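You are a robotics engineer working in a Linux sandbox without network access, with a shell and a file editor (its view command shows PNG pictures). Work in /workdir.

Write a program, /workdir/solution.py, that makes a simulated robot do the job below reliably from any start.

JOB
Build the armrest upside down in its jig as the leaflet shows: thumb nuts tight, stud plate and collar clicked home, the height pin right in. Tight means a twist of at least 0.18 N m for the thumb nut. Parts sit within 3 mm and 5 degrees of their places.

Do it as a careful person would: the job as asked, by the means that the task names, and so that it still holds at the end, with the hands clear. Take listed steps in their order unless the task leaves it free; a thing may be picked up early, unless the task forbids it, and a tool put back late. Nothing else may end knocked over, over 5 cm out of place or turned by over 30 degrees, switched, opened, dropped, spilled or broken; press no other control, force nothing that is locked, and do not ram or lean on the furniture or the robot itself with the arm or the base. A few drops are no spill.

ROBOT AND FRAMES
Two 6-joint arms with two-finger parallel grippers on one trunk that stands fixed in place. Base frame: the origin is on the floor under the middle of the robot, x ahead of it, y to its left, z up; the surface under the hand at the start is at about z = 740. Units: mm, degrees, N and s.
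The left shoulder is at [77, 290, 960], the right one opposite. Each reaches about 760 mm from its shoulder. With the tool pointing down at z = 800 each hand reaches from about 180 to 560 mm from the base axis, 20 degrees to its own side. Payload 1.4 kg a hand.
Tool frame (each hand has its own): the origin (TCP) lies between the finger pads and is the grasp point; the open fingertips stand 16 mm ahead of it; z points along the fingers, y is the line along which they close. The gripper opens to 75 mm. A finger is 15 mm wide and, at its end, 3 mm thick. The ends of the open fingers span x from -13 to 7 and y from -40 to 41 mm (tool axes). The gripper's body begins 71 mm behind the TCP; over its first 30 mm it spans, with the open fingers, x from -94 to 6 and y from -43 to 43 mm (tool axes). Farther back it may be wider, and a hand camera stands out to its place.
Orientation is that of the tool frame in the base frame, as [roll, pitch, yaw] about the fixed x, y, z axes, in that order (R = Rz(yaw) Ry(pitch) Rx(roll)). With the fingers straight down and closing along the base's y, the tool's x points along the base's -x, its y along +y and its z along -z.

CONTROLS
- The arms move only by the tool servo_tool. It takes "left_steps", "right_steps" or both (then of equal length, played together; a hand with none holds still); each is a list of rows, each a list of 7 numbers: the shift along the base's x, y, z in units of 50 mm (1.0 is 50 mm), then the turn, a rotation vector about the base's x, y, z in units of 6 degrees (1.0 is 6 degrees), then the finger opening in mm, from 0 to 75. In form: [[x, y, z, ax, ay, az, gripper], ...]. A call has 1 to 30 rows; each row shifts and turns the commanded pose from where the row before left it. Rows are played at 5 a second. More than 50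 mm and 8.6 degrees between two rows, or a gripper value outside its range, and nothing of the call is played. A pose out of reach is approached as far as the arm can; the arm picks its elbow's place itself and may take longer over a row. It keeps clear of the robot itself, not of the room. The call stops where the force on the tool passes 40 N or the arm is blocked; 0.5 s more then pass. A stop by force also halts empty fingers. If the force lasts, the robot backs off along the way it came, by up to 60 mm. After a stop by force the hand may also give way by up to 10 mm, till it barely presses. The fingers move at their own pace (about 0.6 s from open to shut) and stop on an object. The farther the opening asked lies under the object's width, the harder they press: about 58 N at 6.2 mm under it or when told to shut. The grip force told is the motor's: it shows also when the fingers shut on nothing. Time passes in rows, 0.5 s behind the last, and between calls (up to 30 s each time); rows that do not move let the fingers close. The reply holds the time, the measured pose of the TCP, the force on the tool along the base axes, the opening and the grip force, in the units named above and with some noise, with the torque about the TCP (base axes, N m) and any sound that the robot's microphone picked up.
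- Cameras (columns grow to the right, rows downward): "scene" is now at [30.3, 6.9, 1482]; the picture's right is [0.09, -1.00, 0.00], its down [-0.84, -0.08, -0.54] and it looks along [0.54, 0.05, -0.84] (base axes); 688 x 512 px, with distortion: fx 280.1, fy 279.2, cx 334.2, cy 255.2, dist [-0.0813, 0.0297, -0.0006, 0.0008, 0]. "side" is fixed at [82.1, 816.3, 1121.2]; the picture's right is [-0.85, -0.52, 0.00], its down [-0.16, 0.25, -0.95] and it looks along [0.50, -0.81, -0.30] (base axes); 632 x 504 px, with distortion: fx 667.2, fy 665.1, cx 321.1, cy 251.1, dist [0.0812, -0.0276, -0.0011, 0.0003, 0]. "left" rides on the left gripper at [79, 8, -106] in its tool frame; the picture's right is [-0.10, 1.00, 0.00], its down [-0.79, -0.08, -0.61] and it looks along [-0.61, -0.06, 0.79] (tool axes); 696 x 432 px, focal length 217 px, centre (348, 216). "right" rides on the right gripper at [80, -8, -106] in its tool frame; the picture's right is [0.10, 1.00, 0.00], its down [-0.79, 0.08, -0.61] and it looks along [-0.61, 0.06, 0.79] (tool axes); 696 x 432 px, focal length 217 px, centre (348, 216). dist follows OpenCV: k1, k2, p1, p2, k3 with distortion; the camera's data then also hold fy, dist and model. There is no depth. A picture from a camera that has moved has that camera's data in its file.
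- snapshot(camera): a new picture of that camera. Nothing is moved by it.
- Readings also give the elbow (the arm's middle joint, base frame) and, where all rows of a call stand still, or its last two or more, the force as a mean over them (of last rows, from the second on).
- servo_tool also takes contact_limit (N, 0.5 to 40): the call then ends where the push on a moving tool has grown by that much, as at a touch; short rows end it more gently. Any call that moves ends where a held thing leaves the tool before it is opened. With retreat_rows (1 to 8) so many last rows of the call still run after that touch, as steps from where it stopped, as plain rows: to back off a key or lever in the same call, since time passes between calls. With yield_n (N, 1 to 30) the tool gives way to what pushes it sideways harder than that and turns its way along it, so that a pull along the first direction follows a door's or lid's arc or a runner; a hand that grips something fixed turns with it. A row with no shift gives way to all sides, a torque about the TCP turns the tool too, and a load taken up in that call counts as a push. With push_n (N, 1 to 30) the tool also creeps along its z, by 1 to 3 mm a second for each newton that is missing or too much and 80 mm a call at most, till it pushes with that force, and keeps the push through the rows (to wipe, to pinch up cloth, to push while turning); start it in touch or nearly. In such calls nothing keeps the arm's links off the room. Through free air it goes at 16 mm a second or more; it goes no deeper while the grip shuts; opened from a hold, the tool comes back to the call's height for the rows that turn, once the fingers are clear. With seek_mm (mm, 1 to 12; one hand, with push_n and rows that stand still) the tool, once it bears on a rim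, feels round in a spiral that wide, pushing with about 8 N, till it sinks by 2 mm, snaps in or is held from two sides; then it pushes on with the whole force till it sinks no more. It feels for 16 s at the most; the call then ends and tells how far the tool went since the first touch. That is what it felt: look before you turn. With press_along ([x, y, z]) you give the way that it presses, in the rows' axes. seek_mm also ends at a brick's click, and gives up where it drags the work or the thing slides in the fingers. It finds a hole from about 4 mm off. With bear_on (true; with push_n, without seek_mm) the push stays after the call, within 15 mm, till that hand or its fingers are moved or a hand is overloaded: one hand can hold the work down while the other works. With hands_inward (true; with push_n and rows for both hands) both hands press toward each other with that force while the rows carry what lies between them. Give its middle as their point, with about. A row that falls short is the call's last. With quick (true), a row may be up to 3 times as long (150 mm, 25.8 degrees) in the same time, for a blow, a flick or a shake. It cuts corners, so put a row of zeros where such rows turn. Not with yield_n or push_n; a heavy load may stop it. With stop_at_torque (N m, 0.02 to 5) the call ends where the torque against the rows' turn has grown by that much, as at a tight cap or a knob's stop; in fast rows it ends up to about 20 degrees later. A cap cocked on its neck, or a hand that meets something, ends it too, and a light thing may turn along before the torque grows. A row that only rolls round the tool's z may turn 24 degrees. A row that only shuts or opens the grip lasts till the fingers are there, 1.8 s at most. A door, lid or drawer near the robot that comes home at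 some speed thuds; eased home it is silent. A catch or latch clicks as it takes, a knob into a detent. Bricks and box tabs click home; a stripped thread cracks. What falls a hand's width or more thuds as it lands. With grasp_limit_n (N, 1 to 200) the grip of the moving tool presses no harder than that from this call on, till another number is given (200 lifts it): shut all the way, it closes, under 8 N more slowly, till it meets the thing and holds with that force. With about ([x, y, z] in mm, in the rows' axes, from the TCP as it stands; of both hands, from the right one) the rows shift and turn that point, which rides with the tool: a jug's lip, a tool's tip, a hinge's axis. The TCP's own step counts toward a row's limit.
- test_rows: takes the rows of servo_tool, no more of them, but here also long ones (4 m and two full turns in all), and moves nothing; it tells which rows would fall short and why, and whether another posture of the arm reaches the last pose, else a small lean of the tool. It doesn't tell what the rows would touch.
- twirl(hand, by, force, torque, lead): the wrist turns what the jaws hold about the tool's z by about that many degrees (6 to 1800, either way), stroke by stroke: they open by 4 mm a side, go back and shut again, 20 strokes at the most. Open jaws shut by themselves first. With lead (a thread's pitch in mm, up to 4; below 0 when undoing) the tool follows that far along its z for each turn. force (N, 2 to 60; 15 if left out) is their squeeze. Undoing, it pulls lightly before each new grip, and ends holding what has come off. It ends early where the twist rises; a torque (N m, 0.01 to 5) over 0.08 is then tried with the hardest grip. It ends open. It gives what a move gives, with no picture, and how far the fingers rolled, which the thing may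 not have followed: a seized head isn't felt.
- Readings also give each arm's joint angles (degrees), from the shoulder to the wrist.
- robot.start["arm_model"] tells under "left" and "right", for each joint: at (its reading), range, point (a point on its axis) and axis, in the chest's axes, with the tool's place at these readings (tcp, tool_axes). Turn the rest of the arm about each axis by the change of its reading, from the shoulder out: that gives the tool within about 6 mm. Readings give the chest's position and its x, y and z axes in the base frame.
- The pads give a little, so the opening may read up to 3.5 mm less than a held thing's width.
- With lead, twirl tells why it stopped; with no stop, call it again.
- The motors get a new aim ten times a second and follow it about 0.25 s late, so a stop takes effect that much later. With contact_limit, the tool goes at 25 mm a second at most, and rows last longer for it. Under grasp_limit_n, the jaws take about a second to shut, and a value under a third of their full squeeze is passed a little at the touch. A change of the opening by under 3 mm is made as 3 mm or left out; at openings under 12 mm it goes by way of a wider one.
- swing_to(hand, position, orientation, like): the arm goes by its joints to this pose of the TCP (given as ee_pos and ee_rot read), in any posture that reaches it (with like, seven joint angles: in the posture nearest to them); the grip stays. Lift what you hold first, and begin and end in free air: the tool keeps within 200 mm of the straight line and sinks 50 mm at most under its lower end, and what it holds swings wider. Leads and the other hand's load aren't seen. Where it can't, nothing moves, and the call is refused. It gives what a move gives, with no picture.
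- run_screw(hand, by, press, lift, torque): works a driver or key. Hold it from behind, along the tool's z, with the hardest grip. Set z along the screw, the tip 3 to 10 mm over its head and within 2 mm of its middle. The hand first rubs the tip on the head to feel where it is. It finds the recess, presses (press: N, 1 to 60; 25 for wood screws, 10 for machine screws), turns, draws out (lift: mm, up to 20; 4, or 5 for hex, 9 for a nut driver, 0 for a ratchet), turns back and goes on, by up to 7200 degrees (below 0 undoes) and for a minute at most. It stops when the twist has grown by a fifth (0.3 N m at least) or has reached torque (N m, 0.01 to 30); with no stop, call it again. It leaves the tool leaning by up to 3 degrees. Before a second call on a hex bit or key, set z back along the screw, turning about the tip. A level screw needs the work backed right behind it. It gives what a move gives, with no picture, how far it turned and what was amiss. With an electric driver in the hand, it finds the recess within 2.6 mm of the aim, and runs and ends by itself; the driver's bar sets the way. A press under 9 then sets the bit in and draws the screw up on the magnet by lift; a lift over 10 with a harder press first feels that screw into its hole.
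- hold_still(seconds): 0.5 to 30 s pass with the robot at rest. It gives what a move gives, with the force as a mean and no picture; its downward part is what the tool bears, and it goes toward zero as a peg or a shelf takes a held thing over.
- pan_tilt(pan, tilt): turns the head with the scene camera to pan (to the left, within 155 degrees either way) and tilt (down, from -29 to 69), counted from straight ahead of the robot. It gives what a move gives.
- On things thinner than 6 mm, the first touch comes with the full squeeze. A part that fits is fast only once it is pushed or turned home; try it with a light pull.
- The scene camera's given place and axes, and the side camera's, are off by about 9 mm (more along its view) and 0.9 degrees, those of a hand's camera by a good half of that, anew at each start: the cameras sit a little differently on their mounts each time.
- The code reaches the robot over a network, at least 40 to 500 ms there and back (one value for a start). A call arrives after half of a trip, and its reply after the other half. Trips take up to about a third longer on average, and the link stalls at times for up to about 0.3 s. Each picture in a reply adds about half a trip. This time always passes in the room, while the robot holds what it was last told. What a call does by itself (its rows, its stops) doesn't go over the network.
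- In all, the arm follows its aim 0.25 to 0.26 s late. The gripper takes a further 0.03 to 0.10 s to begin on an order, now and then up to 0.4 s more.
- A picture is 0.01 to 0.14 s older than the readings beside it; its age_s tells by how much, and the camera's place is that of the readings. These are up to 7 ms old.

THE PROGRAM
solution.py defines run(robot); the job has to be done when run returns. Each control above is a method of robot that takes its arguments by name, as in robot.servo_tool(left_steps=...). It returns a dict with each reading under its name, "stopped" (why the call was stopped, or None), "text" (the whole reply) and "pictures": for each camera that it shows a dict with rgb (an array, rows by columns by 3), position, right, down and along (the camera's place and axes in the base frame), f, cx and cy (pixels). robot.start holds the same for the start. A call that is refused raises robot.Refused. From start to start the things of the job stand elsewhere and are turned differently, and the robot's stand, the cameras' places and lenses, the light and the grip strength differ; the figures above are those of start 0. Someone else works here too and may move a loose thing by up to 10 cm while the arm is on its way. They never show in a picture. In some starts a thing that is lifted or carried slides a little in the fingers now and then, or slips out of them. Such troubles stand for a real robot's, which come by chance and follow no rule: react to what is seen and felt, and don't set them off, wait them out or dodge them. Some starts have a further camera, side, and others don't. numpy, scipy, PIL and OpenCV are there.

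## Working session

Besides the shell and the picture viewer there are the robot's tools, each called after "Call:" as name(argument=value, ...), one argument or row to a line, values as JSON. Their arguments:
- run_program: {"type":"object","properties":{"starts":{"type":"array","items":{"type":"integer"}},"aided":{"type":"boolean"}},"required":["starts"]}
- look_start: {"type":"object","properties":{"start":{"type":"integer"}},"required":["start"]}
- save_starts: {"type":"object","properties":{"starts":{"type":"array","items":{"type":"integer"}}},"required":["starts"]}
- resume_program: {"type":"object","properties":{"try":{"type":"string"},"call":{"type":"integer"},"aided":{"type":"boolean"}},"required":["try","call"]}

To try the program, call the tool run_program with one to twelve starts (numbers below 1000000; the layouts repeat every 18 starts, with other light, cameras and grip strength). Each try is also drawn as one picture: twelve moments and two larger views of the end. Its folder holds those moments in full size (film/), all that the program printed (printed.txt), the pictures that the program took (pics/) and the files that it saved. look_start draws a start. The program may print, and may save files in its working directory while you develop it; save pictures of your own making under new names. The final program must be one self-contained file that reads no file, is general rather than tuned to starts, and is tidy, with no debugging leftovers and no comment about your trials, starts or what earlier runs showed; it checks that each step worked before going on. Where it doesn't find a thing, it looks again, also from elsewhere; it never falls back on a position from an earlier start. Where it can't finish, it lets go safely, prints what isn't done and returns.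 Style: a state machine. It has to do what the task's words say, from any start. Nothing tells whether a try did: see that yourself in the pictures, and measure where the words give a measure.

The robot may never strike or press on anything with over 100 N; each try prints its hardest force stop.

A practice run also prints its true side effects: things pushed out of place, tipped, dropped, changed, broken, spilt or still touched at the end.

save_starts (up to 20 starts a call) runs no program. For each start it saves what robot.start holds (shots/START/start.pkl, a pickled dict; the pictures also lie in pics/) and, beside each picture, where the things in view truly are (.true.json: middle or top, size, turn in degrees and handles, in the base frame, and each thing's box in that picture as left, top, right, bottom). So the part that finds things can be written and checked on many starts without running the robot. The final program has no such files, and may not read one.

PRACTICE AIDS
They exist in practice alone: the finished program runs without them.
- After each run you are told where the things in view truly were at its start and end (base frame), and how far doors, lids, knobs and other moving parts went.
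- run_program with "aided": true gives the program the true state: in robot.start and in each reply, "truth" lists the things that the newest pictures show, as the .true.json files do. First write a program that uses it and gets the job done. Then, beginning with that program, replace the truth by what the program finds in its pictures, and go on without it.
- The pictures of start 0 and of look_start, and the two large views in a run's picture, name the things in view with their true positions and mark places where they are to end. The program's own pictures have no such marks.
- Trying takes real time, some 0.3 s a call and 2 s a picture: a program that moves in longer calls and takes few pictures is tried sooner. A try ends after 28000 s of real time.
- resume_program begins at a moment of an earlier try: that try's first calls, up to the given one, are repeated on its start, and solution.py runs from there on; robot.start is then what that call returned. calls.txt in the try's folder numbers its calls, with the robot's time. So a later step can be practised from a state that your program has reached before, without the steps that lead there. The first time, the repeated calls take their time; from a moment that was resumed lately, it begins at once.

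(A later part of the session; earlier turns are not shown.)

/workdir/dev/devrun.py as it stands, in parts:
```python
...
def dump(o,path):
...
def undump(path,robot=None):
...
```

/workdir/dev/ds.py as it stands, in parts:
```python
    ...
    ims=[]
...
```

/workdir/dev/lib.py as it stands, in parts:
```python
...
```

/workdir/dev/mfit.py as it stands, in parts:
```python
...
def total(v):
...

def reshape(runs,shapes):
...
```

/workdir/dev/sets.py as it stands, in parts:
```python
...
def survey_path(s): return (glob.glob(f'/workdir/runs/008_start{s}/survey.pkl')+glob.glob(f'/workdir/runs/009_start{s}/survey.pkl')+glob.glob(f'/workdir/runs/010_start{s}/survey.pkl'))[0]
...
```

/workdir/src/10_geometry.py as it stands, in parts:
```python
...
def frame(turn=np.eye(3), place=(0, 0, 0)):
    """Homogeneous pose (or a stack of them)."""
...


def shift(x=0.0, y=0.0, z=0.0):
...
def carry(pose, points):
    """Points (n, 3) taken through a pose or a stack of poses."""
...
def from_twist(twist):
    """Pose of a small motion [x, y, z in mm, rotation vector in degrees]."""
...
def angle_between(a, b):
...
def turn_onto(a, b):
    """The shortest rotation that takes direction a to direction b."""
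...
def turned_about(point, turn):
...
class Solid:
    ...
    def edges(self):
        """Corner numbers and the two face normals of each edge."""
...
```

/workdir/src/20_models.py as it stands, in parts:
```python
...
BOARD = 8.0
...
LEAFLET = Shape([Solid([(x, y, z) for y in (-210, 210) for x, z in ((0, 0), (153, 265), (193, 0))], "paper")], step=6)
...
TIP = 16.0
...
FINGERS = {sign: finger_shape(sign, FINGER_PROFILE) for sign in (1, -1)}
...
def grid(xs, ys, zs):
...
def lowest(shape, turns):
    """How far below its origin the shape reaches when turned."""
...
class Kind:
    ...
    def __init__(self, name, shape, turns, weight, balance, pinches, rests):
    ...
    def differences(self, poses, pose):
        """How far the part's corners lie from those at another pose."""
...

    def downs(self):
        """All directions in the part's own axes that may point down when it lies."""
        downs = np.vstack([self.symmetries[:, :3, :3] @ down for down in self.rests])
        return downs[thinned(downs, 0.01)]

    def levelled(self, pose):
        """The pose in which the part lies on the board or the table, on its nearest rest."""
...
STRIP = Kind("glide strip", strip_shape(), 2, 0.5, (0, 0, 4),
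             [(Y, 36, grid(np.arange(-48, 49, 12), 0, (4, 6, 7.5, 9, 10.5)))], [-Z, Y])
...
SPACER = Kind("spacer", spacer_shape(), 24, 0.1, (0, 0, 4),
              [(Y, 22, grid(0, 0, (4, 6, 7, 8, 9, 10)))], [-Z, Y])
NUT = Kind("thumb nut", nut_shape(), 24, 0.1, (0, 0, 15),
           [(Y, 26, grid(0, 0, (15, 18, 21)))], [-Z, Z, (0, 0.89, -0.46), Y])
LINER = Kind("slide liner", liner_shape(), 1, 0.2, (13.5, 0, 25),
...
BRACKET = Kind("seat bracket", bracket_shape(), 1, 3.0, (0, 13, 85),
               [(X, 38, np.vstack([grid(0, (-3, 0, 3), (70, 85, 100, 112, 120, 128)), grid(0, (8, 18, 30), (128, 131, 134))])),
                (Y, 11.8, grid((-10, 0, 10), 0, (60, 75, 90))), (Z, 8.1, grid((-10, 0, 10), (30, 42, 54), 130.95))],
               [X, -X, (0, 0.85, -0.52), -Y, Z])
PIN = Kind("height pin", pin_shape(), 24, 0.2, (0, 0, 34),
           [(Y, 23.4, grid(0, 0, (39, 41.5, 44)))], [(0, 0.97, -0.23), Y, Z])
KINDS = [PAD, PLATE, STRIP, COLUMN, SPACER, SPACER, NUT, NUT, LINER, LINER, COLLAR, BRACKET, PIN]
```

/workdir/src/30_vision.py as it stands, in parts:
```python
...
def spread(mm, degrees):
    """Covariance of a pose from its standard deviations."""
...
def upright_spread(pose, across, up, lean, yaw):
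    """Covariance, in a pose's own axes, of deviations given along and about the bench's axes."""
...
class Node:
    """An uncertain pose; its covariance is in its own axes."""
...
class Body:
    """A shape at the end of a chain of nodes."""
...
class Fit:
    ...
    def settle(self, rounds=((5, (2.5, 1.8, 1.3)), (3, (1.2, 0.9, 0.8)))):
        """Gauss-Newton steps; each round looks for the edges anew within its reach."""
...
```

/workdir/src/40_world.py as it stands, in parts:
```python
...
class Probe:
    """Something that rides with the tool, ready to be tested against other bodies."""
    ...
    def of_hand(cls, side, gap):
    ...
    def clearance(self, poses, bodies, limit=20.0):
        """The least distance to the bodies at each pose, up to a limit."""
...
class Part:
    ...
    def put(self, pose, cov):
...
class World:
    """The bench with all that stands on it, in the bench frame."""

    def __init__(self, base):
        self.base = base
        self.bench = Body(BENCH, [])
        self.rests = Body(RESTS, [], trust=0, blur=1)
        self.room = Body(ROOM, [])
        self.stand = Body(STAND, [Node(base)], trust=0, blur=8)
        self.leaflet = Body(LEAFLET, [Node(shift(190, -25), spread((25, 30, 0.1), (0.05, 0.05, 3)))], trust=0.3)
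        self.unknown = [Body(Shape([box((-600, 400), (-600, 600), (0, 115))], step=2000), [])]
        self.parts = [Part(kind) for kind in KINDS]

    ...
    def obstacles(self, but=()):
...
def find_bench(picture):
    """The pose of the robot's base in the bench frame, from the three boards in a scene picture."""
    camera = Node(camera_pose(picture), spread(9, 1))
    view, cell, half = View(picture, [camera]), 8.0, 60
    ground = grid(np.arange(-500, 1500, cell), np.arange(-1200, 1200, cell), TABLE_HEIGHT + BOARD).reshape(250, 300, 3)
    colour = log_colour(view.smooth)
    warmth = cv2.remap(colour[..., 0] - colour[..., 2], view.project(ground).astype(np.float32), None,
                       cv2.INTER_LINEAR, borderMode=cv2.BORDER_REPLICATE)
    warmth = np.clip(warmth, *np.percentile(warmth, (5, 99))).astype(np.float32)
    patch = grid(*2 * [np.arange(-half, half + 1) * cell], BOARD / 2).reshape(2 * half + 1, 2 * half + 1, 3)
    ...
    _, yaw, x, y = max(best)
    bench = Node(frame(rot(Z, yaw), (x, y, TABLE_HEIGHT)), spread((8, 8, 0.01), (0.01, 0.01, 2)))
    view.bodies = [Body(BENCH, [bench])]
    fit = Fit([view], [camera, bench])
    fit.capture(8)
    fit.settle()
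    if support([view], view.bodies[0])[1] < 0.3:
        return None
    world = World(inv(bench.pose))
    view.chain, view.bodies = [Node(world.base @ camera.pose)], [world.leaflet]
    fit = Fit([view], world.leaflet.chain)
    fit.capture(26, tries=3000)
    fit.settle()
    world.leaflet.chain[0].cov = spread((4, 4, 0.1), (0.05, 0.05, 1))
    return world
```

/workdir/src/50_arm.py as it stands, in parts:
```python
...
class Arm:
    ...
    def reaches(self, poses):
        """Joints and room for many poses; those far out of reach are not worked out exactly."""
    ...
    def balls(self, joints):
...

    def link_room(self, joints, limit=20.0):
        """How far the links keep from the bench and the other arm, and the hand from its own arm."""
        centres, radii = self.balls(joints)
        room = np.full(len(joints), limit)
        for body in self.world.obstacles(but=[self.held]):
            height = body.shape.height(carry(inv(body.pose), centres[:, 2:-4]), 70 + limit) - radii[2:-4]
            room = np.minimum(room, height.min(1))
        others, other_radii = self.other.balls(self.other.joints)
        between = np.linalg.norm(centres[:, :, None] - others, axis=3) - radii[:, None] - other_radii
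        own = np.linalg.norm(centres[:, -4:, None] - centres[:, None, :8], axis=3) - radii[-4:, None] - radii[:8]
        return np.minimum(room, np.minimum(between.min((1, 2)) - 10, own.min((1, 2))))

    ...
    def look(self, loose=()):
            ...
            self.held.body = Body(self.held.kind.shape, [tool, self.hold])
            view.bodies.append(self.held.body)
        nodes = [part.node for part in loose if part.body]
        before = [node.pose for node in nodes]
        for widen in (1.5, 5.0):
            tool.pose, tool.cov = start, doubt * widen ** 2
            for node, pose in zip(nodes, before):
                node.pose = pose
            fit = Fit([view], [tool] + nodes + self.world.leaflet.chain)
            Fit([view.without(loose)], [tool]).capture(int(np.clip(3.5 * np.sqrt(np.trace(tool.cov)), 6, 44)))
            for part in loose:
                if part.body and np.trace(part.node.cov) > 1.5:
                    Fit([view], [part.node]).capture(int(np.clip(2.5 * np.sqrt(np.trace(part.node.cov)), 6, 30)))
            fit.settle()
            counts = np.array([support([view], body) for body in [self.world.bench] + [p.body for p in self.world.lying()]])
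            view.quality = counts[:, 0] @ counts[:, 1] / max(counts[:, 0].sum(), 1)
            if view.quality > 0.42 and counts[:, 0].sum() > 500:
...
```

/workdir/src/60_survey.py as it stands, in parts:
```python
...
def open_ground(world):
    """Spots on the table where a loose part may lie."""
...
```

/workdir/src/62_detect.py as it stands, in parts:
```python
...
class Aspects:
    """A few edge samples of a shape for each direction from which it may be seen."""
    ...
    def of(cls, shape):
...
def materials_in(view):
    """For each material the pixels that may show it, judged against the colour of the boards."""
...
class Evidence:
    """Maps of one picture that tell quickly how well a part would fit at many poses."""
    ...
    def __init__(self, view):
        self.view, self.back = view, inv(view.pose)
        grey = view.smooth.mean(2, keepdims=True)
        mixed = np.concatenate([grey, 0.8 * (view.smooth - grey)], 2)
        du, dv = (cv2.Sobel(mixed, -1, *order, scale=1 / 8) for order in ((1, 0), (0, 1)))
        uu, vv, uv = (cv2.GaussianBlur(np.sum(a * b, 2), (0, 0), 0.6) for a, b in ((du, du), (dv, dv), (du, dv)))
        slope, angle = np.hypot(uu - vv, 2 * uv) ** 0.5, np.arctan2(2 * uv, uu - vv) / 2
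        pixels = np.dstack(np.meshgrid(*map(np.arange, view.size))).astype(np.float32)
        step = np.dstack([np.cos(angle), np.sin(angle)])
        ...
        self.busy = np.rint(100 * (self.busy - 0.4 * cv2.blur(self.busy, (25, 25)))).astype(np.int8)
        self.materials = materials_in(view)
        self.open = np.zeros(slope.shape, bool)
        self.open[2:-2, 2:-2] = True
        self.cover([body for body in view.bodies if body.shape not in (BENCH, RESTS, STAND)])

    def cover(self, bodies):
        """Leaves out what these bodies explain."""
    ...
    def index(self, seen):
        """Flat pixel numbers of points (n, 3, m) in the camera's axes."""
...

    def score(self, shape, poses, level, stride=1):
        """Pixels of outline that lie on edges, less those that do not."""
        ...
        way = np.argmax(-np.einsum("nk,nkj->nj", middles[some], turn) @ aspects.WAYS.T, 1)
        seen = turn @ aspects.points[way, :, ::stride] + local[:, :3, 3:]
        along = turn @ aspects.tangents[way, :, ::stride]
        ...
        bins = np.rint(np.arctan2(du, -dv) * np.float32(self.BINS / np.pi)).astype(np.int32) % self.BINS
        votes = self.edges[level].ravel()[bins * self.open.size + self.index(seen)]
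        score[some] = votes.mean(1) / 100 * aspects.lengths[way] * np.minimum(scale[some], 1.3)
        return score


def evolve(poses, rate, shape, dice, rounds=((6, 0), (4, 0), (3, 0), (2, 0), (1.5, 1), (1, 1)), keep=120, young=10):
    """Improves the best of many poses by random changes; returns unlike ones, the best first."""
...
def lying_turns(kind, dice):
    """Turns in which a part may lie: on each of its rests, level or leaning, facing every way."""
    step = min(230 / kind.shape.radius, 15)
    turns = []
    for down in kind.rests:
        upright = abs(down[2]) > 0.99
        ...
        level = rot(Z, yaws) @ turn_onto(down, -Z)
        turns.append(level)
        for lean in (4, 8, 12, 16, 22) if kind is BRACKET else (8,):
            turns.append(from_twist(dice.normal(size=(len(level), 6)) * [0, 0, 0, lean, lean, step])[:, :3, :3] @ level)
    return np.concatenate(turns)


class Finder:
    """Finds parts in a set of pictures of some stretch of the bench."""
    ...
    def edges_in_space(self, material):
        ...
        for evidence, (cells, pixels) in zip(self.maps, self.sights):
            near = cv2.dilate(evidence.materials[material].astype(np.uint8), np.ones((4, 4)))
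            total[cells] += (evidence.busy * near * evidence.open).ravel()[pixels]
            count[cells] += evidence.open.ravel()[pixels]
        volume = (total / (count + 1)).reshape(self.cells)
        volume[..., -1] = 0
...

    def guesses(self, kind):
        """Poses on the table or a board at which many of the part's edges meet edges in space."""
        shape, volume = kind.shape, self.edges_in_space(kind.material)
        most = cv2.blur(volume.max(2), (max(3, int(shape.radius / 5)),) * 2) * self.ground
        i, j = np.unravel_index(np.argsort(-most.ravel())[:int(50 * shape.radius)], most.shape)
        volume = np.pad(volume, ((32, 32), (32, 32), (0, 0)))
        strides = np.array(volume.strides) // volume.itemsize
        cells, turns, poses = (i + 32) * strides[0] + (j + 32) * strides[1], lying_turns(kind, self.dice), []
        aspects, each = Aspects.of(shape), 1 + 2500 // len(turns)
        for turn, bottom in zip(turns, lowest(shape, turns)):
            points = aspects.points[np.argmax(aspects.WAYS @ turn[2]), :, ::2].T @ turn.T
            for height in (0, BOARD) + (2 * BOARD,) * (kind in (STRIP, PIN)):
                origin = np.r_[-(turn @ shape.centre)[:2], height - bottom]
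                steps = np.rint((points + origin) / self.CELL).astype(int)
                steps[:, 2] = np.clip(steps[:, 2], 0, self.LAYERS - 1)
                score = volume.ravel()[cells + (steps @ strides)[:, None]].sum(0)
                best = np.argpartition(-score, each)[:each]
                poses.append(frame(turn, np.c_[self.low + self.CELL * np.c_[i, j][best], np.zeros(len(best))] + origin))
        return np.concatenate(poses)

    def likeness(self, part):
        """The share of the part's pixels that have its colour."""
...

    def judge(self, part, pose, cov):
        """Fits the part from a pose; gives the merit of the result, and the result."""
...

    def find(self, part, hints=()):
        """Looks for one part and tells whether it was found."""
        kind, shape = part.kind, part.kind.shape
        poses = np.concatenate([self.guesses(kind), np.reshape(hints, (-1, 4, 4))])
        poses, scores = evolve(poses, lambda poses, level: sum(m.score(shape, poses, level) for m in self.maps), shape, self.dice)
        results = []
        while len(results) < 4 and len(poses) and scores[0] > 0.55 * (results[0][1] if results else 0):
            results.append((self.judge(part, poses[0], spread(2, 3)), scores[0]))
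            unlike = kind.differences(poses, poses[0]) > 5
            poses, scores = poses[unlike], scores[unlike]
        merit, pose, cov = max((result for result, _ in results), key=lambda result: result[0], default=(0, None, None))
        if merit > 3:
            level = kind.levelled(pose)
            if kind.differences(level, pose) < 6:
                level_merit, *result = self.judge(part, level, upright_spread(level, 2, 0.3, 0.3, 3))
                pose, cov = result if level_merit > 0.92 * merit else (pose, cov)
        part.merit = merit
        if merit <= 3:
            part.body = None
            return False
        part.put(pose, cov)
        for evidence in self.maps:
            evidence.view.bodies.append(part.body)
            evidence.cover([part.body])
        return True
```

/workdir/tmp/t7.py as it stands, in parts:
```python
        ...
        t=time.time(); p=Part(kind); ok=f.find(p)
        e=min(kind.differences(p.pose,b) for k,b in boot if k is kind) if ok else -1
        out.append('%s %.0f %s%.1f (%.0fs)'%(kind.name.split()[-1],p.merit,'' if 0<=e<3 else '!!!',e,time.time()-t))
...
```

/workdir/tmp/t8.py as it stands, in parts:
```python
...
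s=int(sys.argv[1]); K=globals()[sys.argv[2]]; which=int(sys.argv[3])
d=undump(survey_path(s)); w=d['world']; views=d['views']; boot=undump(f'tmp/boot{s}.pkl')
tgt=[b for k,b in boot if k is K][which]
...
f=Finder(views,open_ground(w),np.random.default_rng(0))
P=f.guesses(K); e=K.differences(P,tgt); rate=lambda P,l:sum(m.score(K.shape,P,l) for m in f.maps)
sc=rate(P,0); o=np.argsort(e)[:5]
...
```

View /workdir/tmp/a.png

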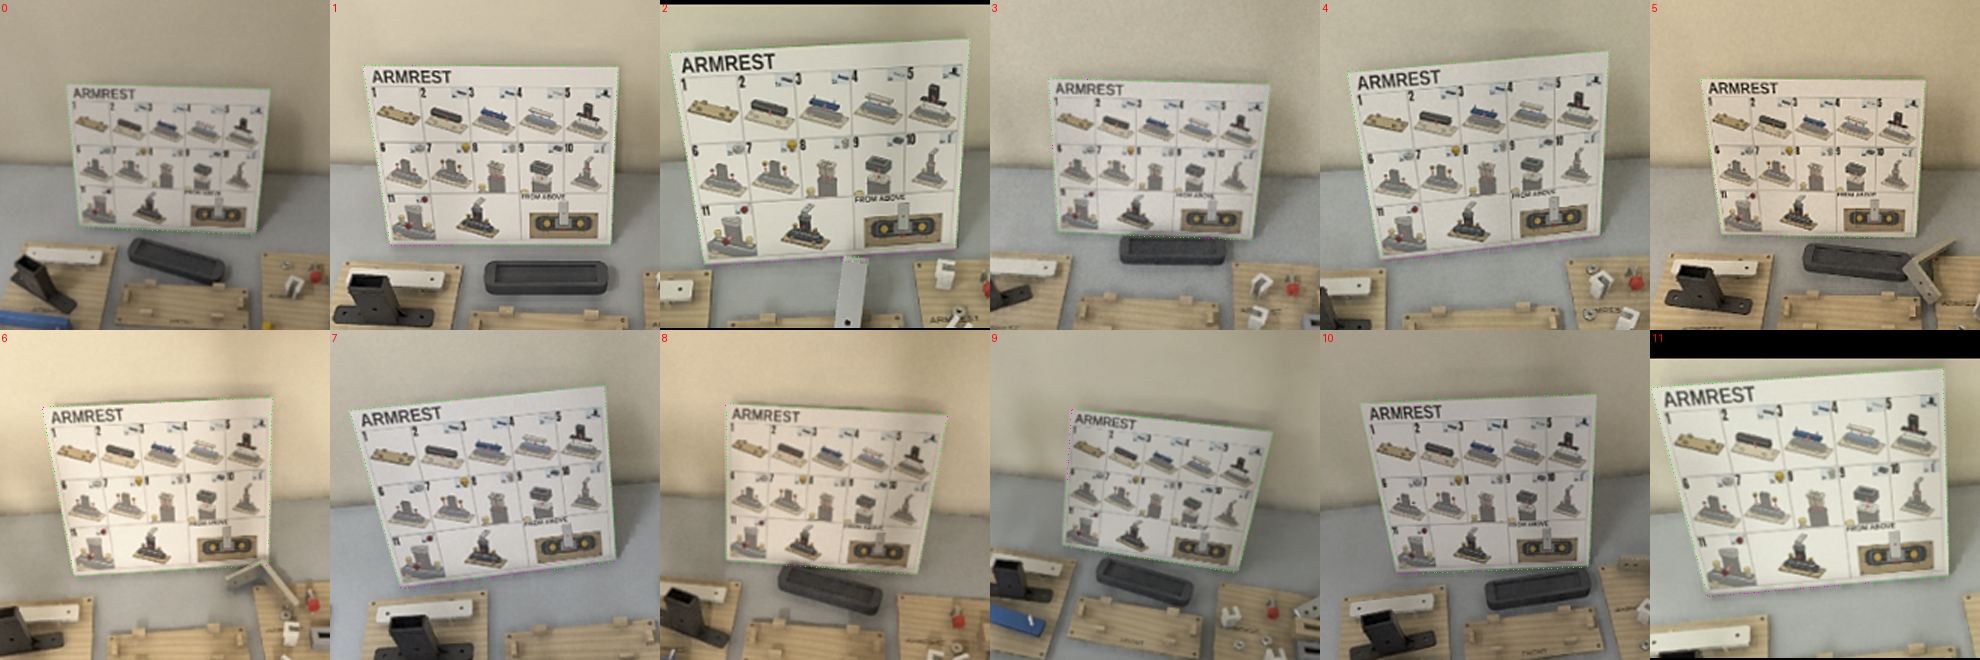

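```bash
cd /workdir; python - <<'E'
p='src/40_world.py'; s=open(p).read()
i=s.index("    world = World(inv(bench.pose))")
s=s[:i]+'''    places = grid(np.arange(130, 281, 8), np.arange(-180, 181, 6), np.arange(-12, 13, 3))
    poses = bench.pose @ frame(rot(Z, places[:, 2]), places * [1, 1, 0])
    leaflet = Node(poses[Evidence(view).score(LEAFLET, poses, 0).argmax()], spread((8, 8, 0.1), (0.05, 0.05, 2)))
    view.bodies = [Body(LEAFLET, [leaflet])]
    Fit([view], [leaflet]).settle()
    return World(inv(bench.pose), inv(bench.pose) @ leaflet.pose)
'''
s=s.replace("def __init__(self, base):","def __init__(self, base, leaflet):")
s=s.replace("""Body(LEAFLET, [Node(shift(190, -25), spread((25, 30, 0.1), (0.05, 0.05, 3)))], trust=0.3)""","Body(LEAFLET, [Node(leaflet)], trust=0, blur=3)")
s=s.replace('"""The pose of the robot\'s base in the bench frame, from the three boards in a scene picture."""','"""The world with the robot\'s base and the leaflet in their places, from a scene picture."""')
open(p,'w').write(s)
p='src/50_arm.py'; s=open(p).read()
s=s.replace("[tool] + nodes + self.world.leaflet.chain","[tool] + nodes")
open(p,'w').write(s)
p='src/62_detect.py'; s=open(p).read()
s=s.replace('''    """Turns in which a part may lie: on each of its rests, level or leaning, facing every way."""
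    step = min(230 / kind.shape.radius, 15)
    turns = []
''','''    """Sets of turns in which a part may lie: on each of its rests, level or leaning, facing every way."""
    step = min(230 / kind.shape.radius, 15)
''').replace('''        turns.append(level)
        for lean in (4, 8, 12, 16, 22) if kind is BRACKET else (8,):
            turns.append(from_twist(dice.normal(size=(len(level), 6)) * [0, 0, 0, lean, lean, step])[:, :3, :3] @ level)
    return np.concatenate(turns)
''','''        yield level
        for lean in (4, 8, 12, 16, 22) if kind is BRACKET else (400 / kind.shape.radius,):
            yaws = dice.uniform(0, 360, max(len(level), 24))
            leans = from_twist(dice.normal(size=(len(yaws), 6)) * [0, 0, 0, lean, lean, 0])[:, :3, :3]
            yield leans @ rot(Z, yaws) @ level[0]
''')
i=s.index("        most = cv2.blur("); j=s.index("    def likeness(")
s=s[:i]+'''        most = cv2.blur(volume.max(2), (max(3, int(shape.radius / 5)),) * 2) * self.ground
        cells = np.c_[np.unravel_index(np.argsort(-most.ravel())[:min(8000, self.ground.sum())], most.shape)]
        volume = np.pad(volume, ((32, 32), (32, 32), (0, 0)))
        strides = np.array(volume.strides) // volume.itemsize
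        numbers, aspects, poses = (cells + 32) @ strides[:2], Aspects.of(shape), []
        for turns in lying_turns(kind, self.dice):
            each = min(4 + 1500 // len(turns), len(cells) - 1)
            for turn, bottom in zip(turns, lowest(shape, turns)):
                points = aspects.points[np.argmax(aspects.WAYS @ turn[2]), :, ::2].T @ turn.T
                for height in (0, BOARD) + (2 * BOARD,) * (kind in (STRIP, PIN)):
                    origin = np.r_[-(turn @ shape.centre)[:2], height - bottom]
                    steps = np.rint((points + origin) / self.CELL).astype(int)
                    steps[:, 2] = np.clip(steps[:, 2], 0, self.LAYERS - 1)
                    best = np.argpartition(-volume.take(numbers + (steps @ strides)[:, None]).sum(0), each)[:each]
                    poses.append(frame(turn, np.c_[self.low + self.CELL * cells[best], np.zeros(each)] + origin))
        return np.concatenate(poses)

'''+s[j:]
s=s.replace("""    def score(self, shape, poses, level, stride=1):""","""    def score(self, shape, poses, level, material=None):""").replace("[way, :, ::stride]","[way]")
s=s.replace("""        votes = self.edges[level].ravel()[bins * self.open.size + self.index(seen)]
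""","""        pixels = self.index(seen)
        votes = self.edges[level].take(bins * self.open.size + pixels)
        if material:
            votes = np.where(self.beside[material].take(pixels), votes, np.minimum(votes, votes // 4))
""")
s=s.replace("""        self.materials = materials_in(view)
""","""        self.materials = materials_in(view)
        self.beside = {name: cv2.dilate(shown.astype(np.uint8), np.ones((5, 5))) > 0 for name, shown in self.materials.items()}
""")
s=s.replace("""            near = cv2.dilate(evidence.materials[material].astype(np.uint8), np.ones((4, 4)))
            total[cells] += (evidence.busy * near * evidence.open).ravel()[pixels]
            count[cells] += evidence.open.ravel()[pixels]
""","""            total[cells] += (evidence.busy * evidence.beside[material] * evidence.open).take(pixels)
            count[cells] += evidence.open.take(pixels)
""")
i=s.index("    def find(self, part")
s=s[:i]+'''    def find(self, part, hints=()):
        """Looks for one part and tells whether it was found."""
        kind, shape = part.kind, part.kind.shape

        def rate(poses, level):
            return sum(evidence.score(shape, poses, level, kind.material) for evidence in self.maps)

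        poses, scores = evolve(np.concatenate([self.guesses(kind), np.reshape(hints, (-1, 4, 4))]), rate, shape, self.dice)
        poses, results = kind.face_up(poses[scores > 0.5 * scores[0]]), [(0, None, None)]
        while len(poses) and len(results) < 6:
            results.append(self.judge(part, poses[0], spread(2, 3)))
            level = kind.levelled(part.pose)
            if kind.differences(level, part.pose) < 9:
                merit, *rest = self.judge(part, level, upright_spread(level, 2, 0.3, 0.3, 3))
                results.append((1.08 * merit, *rest))
            poses = poses[kind.differences(poses, poses[0]) > 10]
        part.merit, pose, cov = max(results, key=lambda result: result[0])
        if part.merit < 4:
            part.body = None
            return False
        part.put(pose, cov)
        for evidence in self.maps:
            evidence.view.bodies.append(part.body)
            evidence.cover([part.body])
        return True
'''
open(p,'w').write(s)
p='src/20_models.py'; s=open(p).read()
s=s.replace("""    def downs(self):""","""    def face_up(self, poses):
        \"\"\"The same poses, with a part whose two faces are alike taken as right way up.\"\"\"
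        over = (poses[:, 2, 2] < 0) & (self in (SPACER, STRIP))
        return np.where(over[:, None, None], poses @ turned_about(self.shape.centre, rot(X, 180)), poses)

    def downs(self):""")
open(p,'w').write(s)
E
cat >> dev/sets.py <<'E'
def survey_set(s):
    import lib
    d=lib.undump(survey_path(s)); w=d['world']; w2=lib.find_bench(d['scene'])
    w.leaflet.chain[0].pose=w2.leaflet.pose; w.leaflet.trust=0; w.leaflet.blur=3
    return d
E
sed -i 's/undump(survey_path(s))/survey_set(s)/' tmp/t7.py tmp/t8.py; sed -i 's/m.score(K.shape,P,l)/m.score(K.shape,P,l,K.material)/' tmp/t8.py
sed -i 's/e=min(kind.differences(p.pose,b) for/e=min(kind.differences(p.pose,kind.face_up(b[None])[0]) for/' tmp/t7.py
(timeout 550 python tmp/t7.py 0 1 2 3 4 5 6 7 8 > tmp/o1.txt &  timeout 550 python tmp/t7.py 9 10 11 12 13 14 15 16 17 > tmp/o2.txt; wait); head -1 tmp/o1.txt; cat tmp/o1.txt tmp/o2.txt | sed 's/ ([0-9]s)//g'
```

```text
0 init 2.6; column 25 0.1 (2s); pad 31 0.2 (3s); plate 26 0.4 (2s); strip 27 0.1 (2s); nut 16 0.4 (2s); nut 11 0.6 (2s); pin 15 0.4 (1s); liner 21 0.1 (2s); liner 13 0.2 (2s); collar 21 0.2 (1s); bracket 32 0.1 (8s); spacer 10 0.7 (1s); spacer 9 0.7 (1s)
0 init 2.6; column 25 0.1; pad 31 0.2; plate 26 0.4; strip 27 0.1; nut 16 0.4; nut 11 0.6; pin 15 0.4; liner 21 0.1; liner 13 0.2; collar 21 0.2; bracket 32 0.1; spacer 10 0.7; spacer 9 0.7
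1 init 2.8; column 31 0.2; pad 38 0.5; plate 28 0.4; strip 27 0.1; nut 14 0.4; nut 14 0.4; pin 15 0.2; liner 24 0.2; liner 21 0.1; collar 26 0.1; bracket 28 0.1; spacer 14 1.4; spacer 14 1.0
2 init 2.5; column 36 0.1; pad 52 0.1; plate 31 0.7; strip 32 0.0; nut 18 0.4; nut 14 0.4; pin 15 0.0; liner 22 0.2; liner 21 0.2; collar 23 0.2; bracket 26 0.0; spacer 13 0.7; spacer 10 !!!8.4
3 init 2.3; column 37 0.2; pad 32 0.7; plate 34 0.3; strip 36 0.0; nut 16 0.3; nut 15 0.5; pin 14 0.2; liner 23 0.7; liner 19 0.5; collar 28 0.1; bracket 22 0.0; spacer 11 1.6; spacer 11 !!!8.1
4 init 2.4; column 36 0.2; pad 47 0.1; plate 36 0.2; strip 33 0.0; nut 17 0.4; nut 14 0.3; pin 15 0.0; liner 23 0.2; liner 20 0.7; collar 31 0.2; bracket 28 0.0; spacer 12 0.8; spacer 10 0.8
5 init 2.4; column 26 0.2; pad 32 0.8; plate 30 0.6; strip 29 0.0; nut 16 0.3; nut 15 0.5; pin 13 0.1; liner 24 0.1; liner 19 0.2; collar 23 0.3; bracket 24 0.1; spacer 12 0.3; spacer 12 0.6
6 init 2.4; column 35 0.2; pad 33 0.1; plate 29 0.7; strip 33 0.1; nut 17 0.2; nut 16 0.6; pin 14 0.1; liner 20 0.3; liner 18 0.2; collar 21 0.2; bracket 31 0.1; spacer 10 2.0; spacer 14 0.9
7 init 2.3; column 35 0.2; pad 35 0.2; plate 27 0.2; strip 30 0.1; nut 17 0.1; nut 13 0.3; pin 16 0.1; liner 27 0.1; liner 25 0.2; collar 27 0.1; bracket 24 0.1; spacer 11 0.9; spacer 11 0.1
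8 init 2.4; column 26 0.2; pad 27 0.2; plate 22 0.4; strip 28 0.0; nut 13 0.2; nut 13 0.3; pin 13 0.5; liner 15 0.2; liner 15 0.7; collar 19 0.5; bracket 21 0.6; spacer 10 1.1; spacer 9 0.4
9 init 2.6; column 28 0.2; pad 31 0.1; plate 21 1.0; strip 26 0.1; nut 18 0.3; nut 14 0.8; pin 13 0.1; liner 21 0.3; liner 18 0.4; collar 25 0.1; bracket 26 0.2; spacer 13 1.1; spacer 11 0.8
10 init 2.5; column 27 0.1; pad 37 0.4; plate 27 0.6; strip 35 0.1; nut 15 0.4; nut 12 0.4; pin 17 0.1; liner 25 0.0; liner 19 0.2; collar 22 0.4; bracket 29 0.4; spacer 11 0.6; spacer 9 0.7
11 init 2.4; column 36 0.0; pad 38 0.1; plate 32 0.8; strip 30 0.4; nut 17 0.3; nut 17 0.9; pin 16 0.6; liner 28 0.3; liner 23 0.1; collar 13 0.9; bracket 28 0.1; spacer 13 0.9; spacer 11 1.1
12 init 2.2; column 20 0.2; pad 25 0.2; plate 23 0.6; strip 29 0.0; nut 13 1.5; nut 12 0.8; pin 13 0.2; liner 18 0.4; liner 16 0.4; collar 24 0.1; bracket 27 0.2; spacer 11 1.0; spacer 12 0.5
13 init 2.3; column 30 0.1; pad 38 0.5; plate 31 0.5; strip 26 0.1; nut 20 0.6; nut 19 0.4; pin 16 0.1; liner 23 0.2; liner 21 0.4; collar 31 0.0; bracket 31 0.0; spacer 13 1.1; spacer 11 1.3
14 init 2.1; column 32 0.0; pad 42 0.1; plate 28 0.6; strip 30 0.0; nut 14 0.5; nut 13 1.1; pin 10 0.3; liner 18 0.3; liner 14 0.2; collar 20 0.5; bracket 19 0.2; spacer 8 !!!8.5; spacer 8 !!!3.0
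15 init 2.4; column 28 0.1; pad 34 0.1; plate 30 0.7; strip 29 0.0; nut 19 0.4; nut 17 0.4; pin 14 0.3; liner 23 0.5; liner 20 0.5; collar 26 0.2; bracket 22 0.1; spacer 14 0.7; spacer 10 1.3
16 init 2.4; column 33 0.2; pad 43 0.0; plate 30 0.5; strip 29 0.1; nut 17 0.5; nut 15 0.5; pin 15 0.1; liner 24 0.1; liner 23 0.2; collar 28 0.2; bracket 26 0.0; spacer 13 1.2; spacer 13 !!!4.8
17 init 2.2; column 33 0.1; pad 42 0.1; plate 27 0.6; strip 32 0.0; nut 17 0.4; nut 9 0.3; pin 14 0.1; liner 21 0.3; liner 19 0.6; collar 24 0.4; bracket 25 0.8; spacer 13 1.5; spacer 12 0.9
```

```bash
cd /workdir
cat > tmp/t10.py <<'E'
import sys,time; sys.path.insert(0,'dev')
from lib import *
from sets import *
for s in map(int,sys.argv[1:]):
    d=survey_set(s); w=d['world']; views=d['views']
    f=Finder(views,open_ground(w),np.random.default_rng(0))
    for p in sorted(w.parts,key=lambda p:[COLUMN,PAD,PLATE,STRIP,NUT,PIN,LINER,COLLAR,BRACKET,SPACER].index(p.kind)): assert f.find(p)
    w.unknown=[]
    dump(dict(arms=d['arms'],world=w),f'tmp/found{s}.pkl')
E
(timeout 550 python tmp/t10.py 0 1 2 3 4 5 6 7 8 &  timeout 550 python tmp/t10.py 9 10 11 12 13 14 15 16 17; wait); ls tmp/found*|wc -l
```

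```text
18
```

```bash
cd /workdir; python - <<'E'
p='src/20_models.py'; s=open(p).read()
s=s.replace("[(Y, 22, grid(0, 0, (4, 6, 7, 8, 9, 10)))], [-Z, Y])","[(Y, 22, grid(0, 0, (4, 6, 7, 8, 9, 10)))], [-Z, X])")
s=s.replace("[-Z, Z, (0, 0.89, -0.46), Y])","[-Z, Z, (0.89, 0, -0.46), X])")
s=s.replace("[(0, 0.97, -0.23), Y, Z])","[(0.97, 0, -0.23), X, Z])")
open(p,'w').write(s)
E
cat > src/70_plan.py <<'E'
# ---------------------------------------------------------------- ways to take a part and to put it

PAD_POINTS = np.array([point for point in grid(np.arange(-21, 6, 2.0), 0, np.arange(-6, 14, 1.5))
                       if FINGERS[1].height(point[None] + 1.5 * Y)[0] < 0])


class Grasps:
    """The poses of the tool, in a part's own frame, in which the fingers pinch it well."""

    known = {}

    def __init__(self, kind):
        poses, widths, costs = [], [], []
        for axis, width, anchors in kind.pinches:
            turns = np.concatenate([turn_onto(Y, sign * axis) @ rot(Y, np.arange(0, 360, 10)) for sign in (1, -1)])
            tools = frame(turns, anchors[:, None]) @ shift(z=5 - TIP)
            cost = self.weakness(kind, width, tools.reshape(-1, 4, 4))
            good = np.isfinite(cost)
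            poses, costs = poses + list(tools.reshape(-1, 4, 4)[good]), costs + list(cost[good])
            widths += [width] * good.sum()
        self.poses, self.widths, self.costs = np.array(poses), np.array(widths, float), np.array(costs)

    @staticmethod
    def weakness(kind, width, tools):
        """A cost that grows as the pads meet less of the part or its weight twists them more."""
        touch = np.ones((len(tools), len(PAD_POINTS)), bool)
        for sign in (1, -1):
            touch &= kind.shape.height(carry(tools, PAD_POINTS + sign * (width / 2 - 1.3) * Y), 1) < 0
        count = np.maximum(touch.sum(1), 1)
        middle = touch @ PAD_POINTS / count[:, None]
        lever = np.sum(touch * np.linalg.norm(PAD_POINTS - middle[:, None], axis=2), 1) / count
        depth = np.where(touch, PAD_POINTS[:, 2], TIP).min(1)
        depth = TIP - depth
        arm = np.linalg.norm(carry(inv(tools), [kind.balance])[:, 0] - middle, axis=1)
        cost = 12 / count + 4 / np.maximum(depth - 2.5, 0.1) + 0.08 * kind.weight * arm / np.maximum(lever, 0.1)
        good = np.flatnonzero((count >= 6) & (cost < 7))
        clear = Probe.of_hand("left", width + 4).clearance(tools[good], [Body(kind.shape, [])], 3) > 1
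        return np.where(np.isin(np.arange(len(tools)), good[clear]), cost, np.inf)

    @classmethod
    def of(cls, kind):
        if kind not in cls.known:
            cls.known[kind] = cls(kind)
        return cls.known[kind]


def strain(arm, tools):
    """A cost for tool poses that grows near the limits of the arm; infinite beyond them."""
    joints, room = arm.reaches(tools)
    cost = 5 / np.maximum(room, 1) + (angle_between(tools[:, :3, 2], -Z) / 65) ** 2 + (joints[:, 4] / 75) ** 2
    return np.where((room > 3.5) & (joints[:, 2] < 160), cost, np.inf), joints


def crowding(arm, tools, joints, gap, bodies):
    """A cost for tool poses that grows as hand and arm come near other things."""
    room = Probe.of_hand(arm.side, gap).clearance(tools, bodies, 8)
    room = np.minimum(room, arm.link_room(joints, 8, alone=True))
    return np.where(room > 0.8, 3 / np.maximum(room, 0.8) - 3 / 8, np.inf)


def costs_at(arm, kind, pose, bodies, wanted=None):
    """For each grasp the cost of holding a part at a pose, and the tool's pose for it."""
    grasps = Grasps.of(kind)
    twins = pose @ (kind.symmetries if kind.round or wanted is not None else np.eye(4)[None])
    tools = twins[:, None] @ grasps.poses
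    costs = np.full(tools.shape[:2], np.inf)
    twin, grasp = np.nonzero((tools[..., 2, 2] < 0.2) & (True if wanted is None else wanted))
    cost, joints = strain(arm, tools[twin, grasp])
    for width in np.unique(grasps.widths):
        some = np.flatnonzero(np.isfinite(cost) & (grasps.widths[grasp] == width))
        if len(some):
            costs[twin[some], grasp[some]] = cost[some] + crowding(arm, tools[twin[some], grasp[some]], joints[some], width + 7, bodies)
    return costs.min(0), tools[costs.argmin(0), np.arange(len(grasps.poses))]
E
python - <<'E'
p='/workdir/src/50_arm.py'; s=open(p).read()
s=s.replace("def link_room(self, joints, limit=20.0):","def link_room(self, joints, limit=20.0, alone=False):")
s=s.replace("self.other.balls(self.other.joints)","self.other.balls(self.HOME[self.other.side] if alone else self.other.joints)")
s=s.replace("room = np.full(len(joints), limit)","room = np.full(len(joints), float(limit))")
open(p,'w').write(s)
E
cat > tmp/t11.py <<'E'
import sys,time; sys.path.insert(0,'dev')
from lib import *
R0=rot(Z,90)
seats=[frame(R0,(0,0,8)),frame(R0,(0,0,28)),frame(R0,(0,0,42)),frame(R0,(0,0,50)),frame(R0,(0,-66,56)),frame(R0,(0,66,56)),frame(R0,(0,-66,75)),frame(R0,(0,66,75)),
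 frame(R0,(0,.4,115.4)),frame(R0.T,(0,-.4,115.4)),frame(R0,(0,0,137.5)),frame(R0.T,(0,0,56)),frame(rot(Y,-90),(19.3,0,92))]
for k in set(KINDS):
    t=time.time(); g=Grasps.of(k); print(k.name,len(g.poses),np.percentile(g.costs,[0,10,50]),'%.1f'%(time.time()-t))
for s in map(int,sys.argv[1:]):
    d=undump(f'tmp/found{s}.pkl'); w=d['world']; out=[]; t=time.time()
    for p,seat in zip(w.parts,seats):
        g=Grasps.of(p.kind); r=[]
        for a in d['arms']:
            c1,_=costs_at(a,p.kind,p.pose,w.obstacles(but=[p]))
            c2,_=costs_at(a,p.kind,seat,[b for b in w.obstacles(but=[q for q in w.parts if not q.seated])],np.ones(len(c1),bool))
            r.append(((c1+c2+g.costs).min(),(c1+g.costs).min(),(c2+g.costs).min()))
        r=np.array(r); b=r[:,0].min()
        out.append('%s %.1f'%(p.kind.name.split()[-1],b)+('' if b<9 else ' (pick %.0f %.0f seat %.0f %.0f)'%(*r[:,1],*r[:,2])))
        p.put(seat,spread(1,1)); p.seated=True
    print(s,'; '.join(out),'%.0fs'%(time.time()-t),flush=True)
E
timeout 550 python tmp/t11.py 0 6
```

```text
column collar 1636 [0.3  0.32 0.4 ] 0.2
seat bracket 2129 [0.66 0.93 1.88] 0.4
stud plate 2414 [0.32 0.44 0.83] 0.5
thumb nut 216 [0.6  0.62 0.79] 0.0
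spacer 420 [0.7  0.84 1.06] 0.0
slide liner 1636 [0.34 0.42 0.76] 0.2
height pin 216 [0.56 0.63 0.81] 0.0
arm pad 1448 [0.39 0.65 1.46] 0.5
arm column 506 [0.42 0.55 0.76] 0.2
glide strip 2360 [0.36 0.53 0.81] 0.4
0 pad inf (pick inf 3 seat 1 1); plate inf (pick 0 inf seat 3 5); strip inf (pick inf inf seat 2 2); column 1.0; spacer 6.2; spacer inf (pick inf 6 seat 3 5); nut 1.1; nut 3.2; liner 2.4; liner inf (pick 1 0 seat 2 2); collar 1.6; bracket 4.8; pin 3.7 13s
6 pad 2.0; plate inf (pick 1 1 seat 3 3); strip inf (pick inf inf seat 2 2); column 1.6; spacer 5.5; spacer inf (pick inf 6 seat 4 5); nut 1.3; nut 2.6; liner inf (pick 2 1 seat 2 2); liner inf (pick inf 1 seat 2 2); collar 1.7; bracket inf (pick inf 1 seat 3 3); pin 3.7 11s
```

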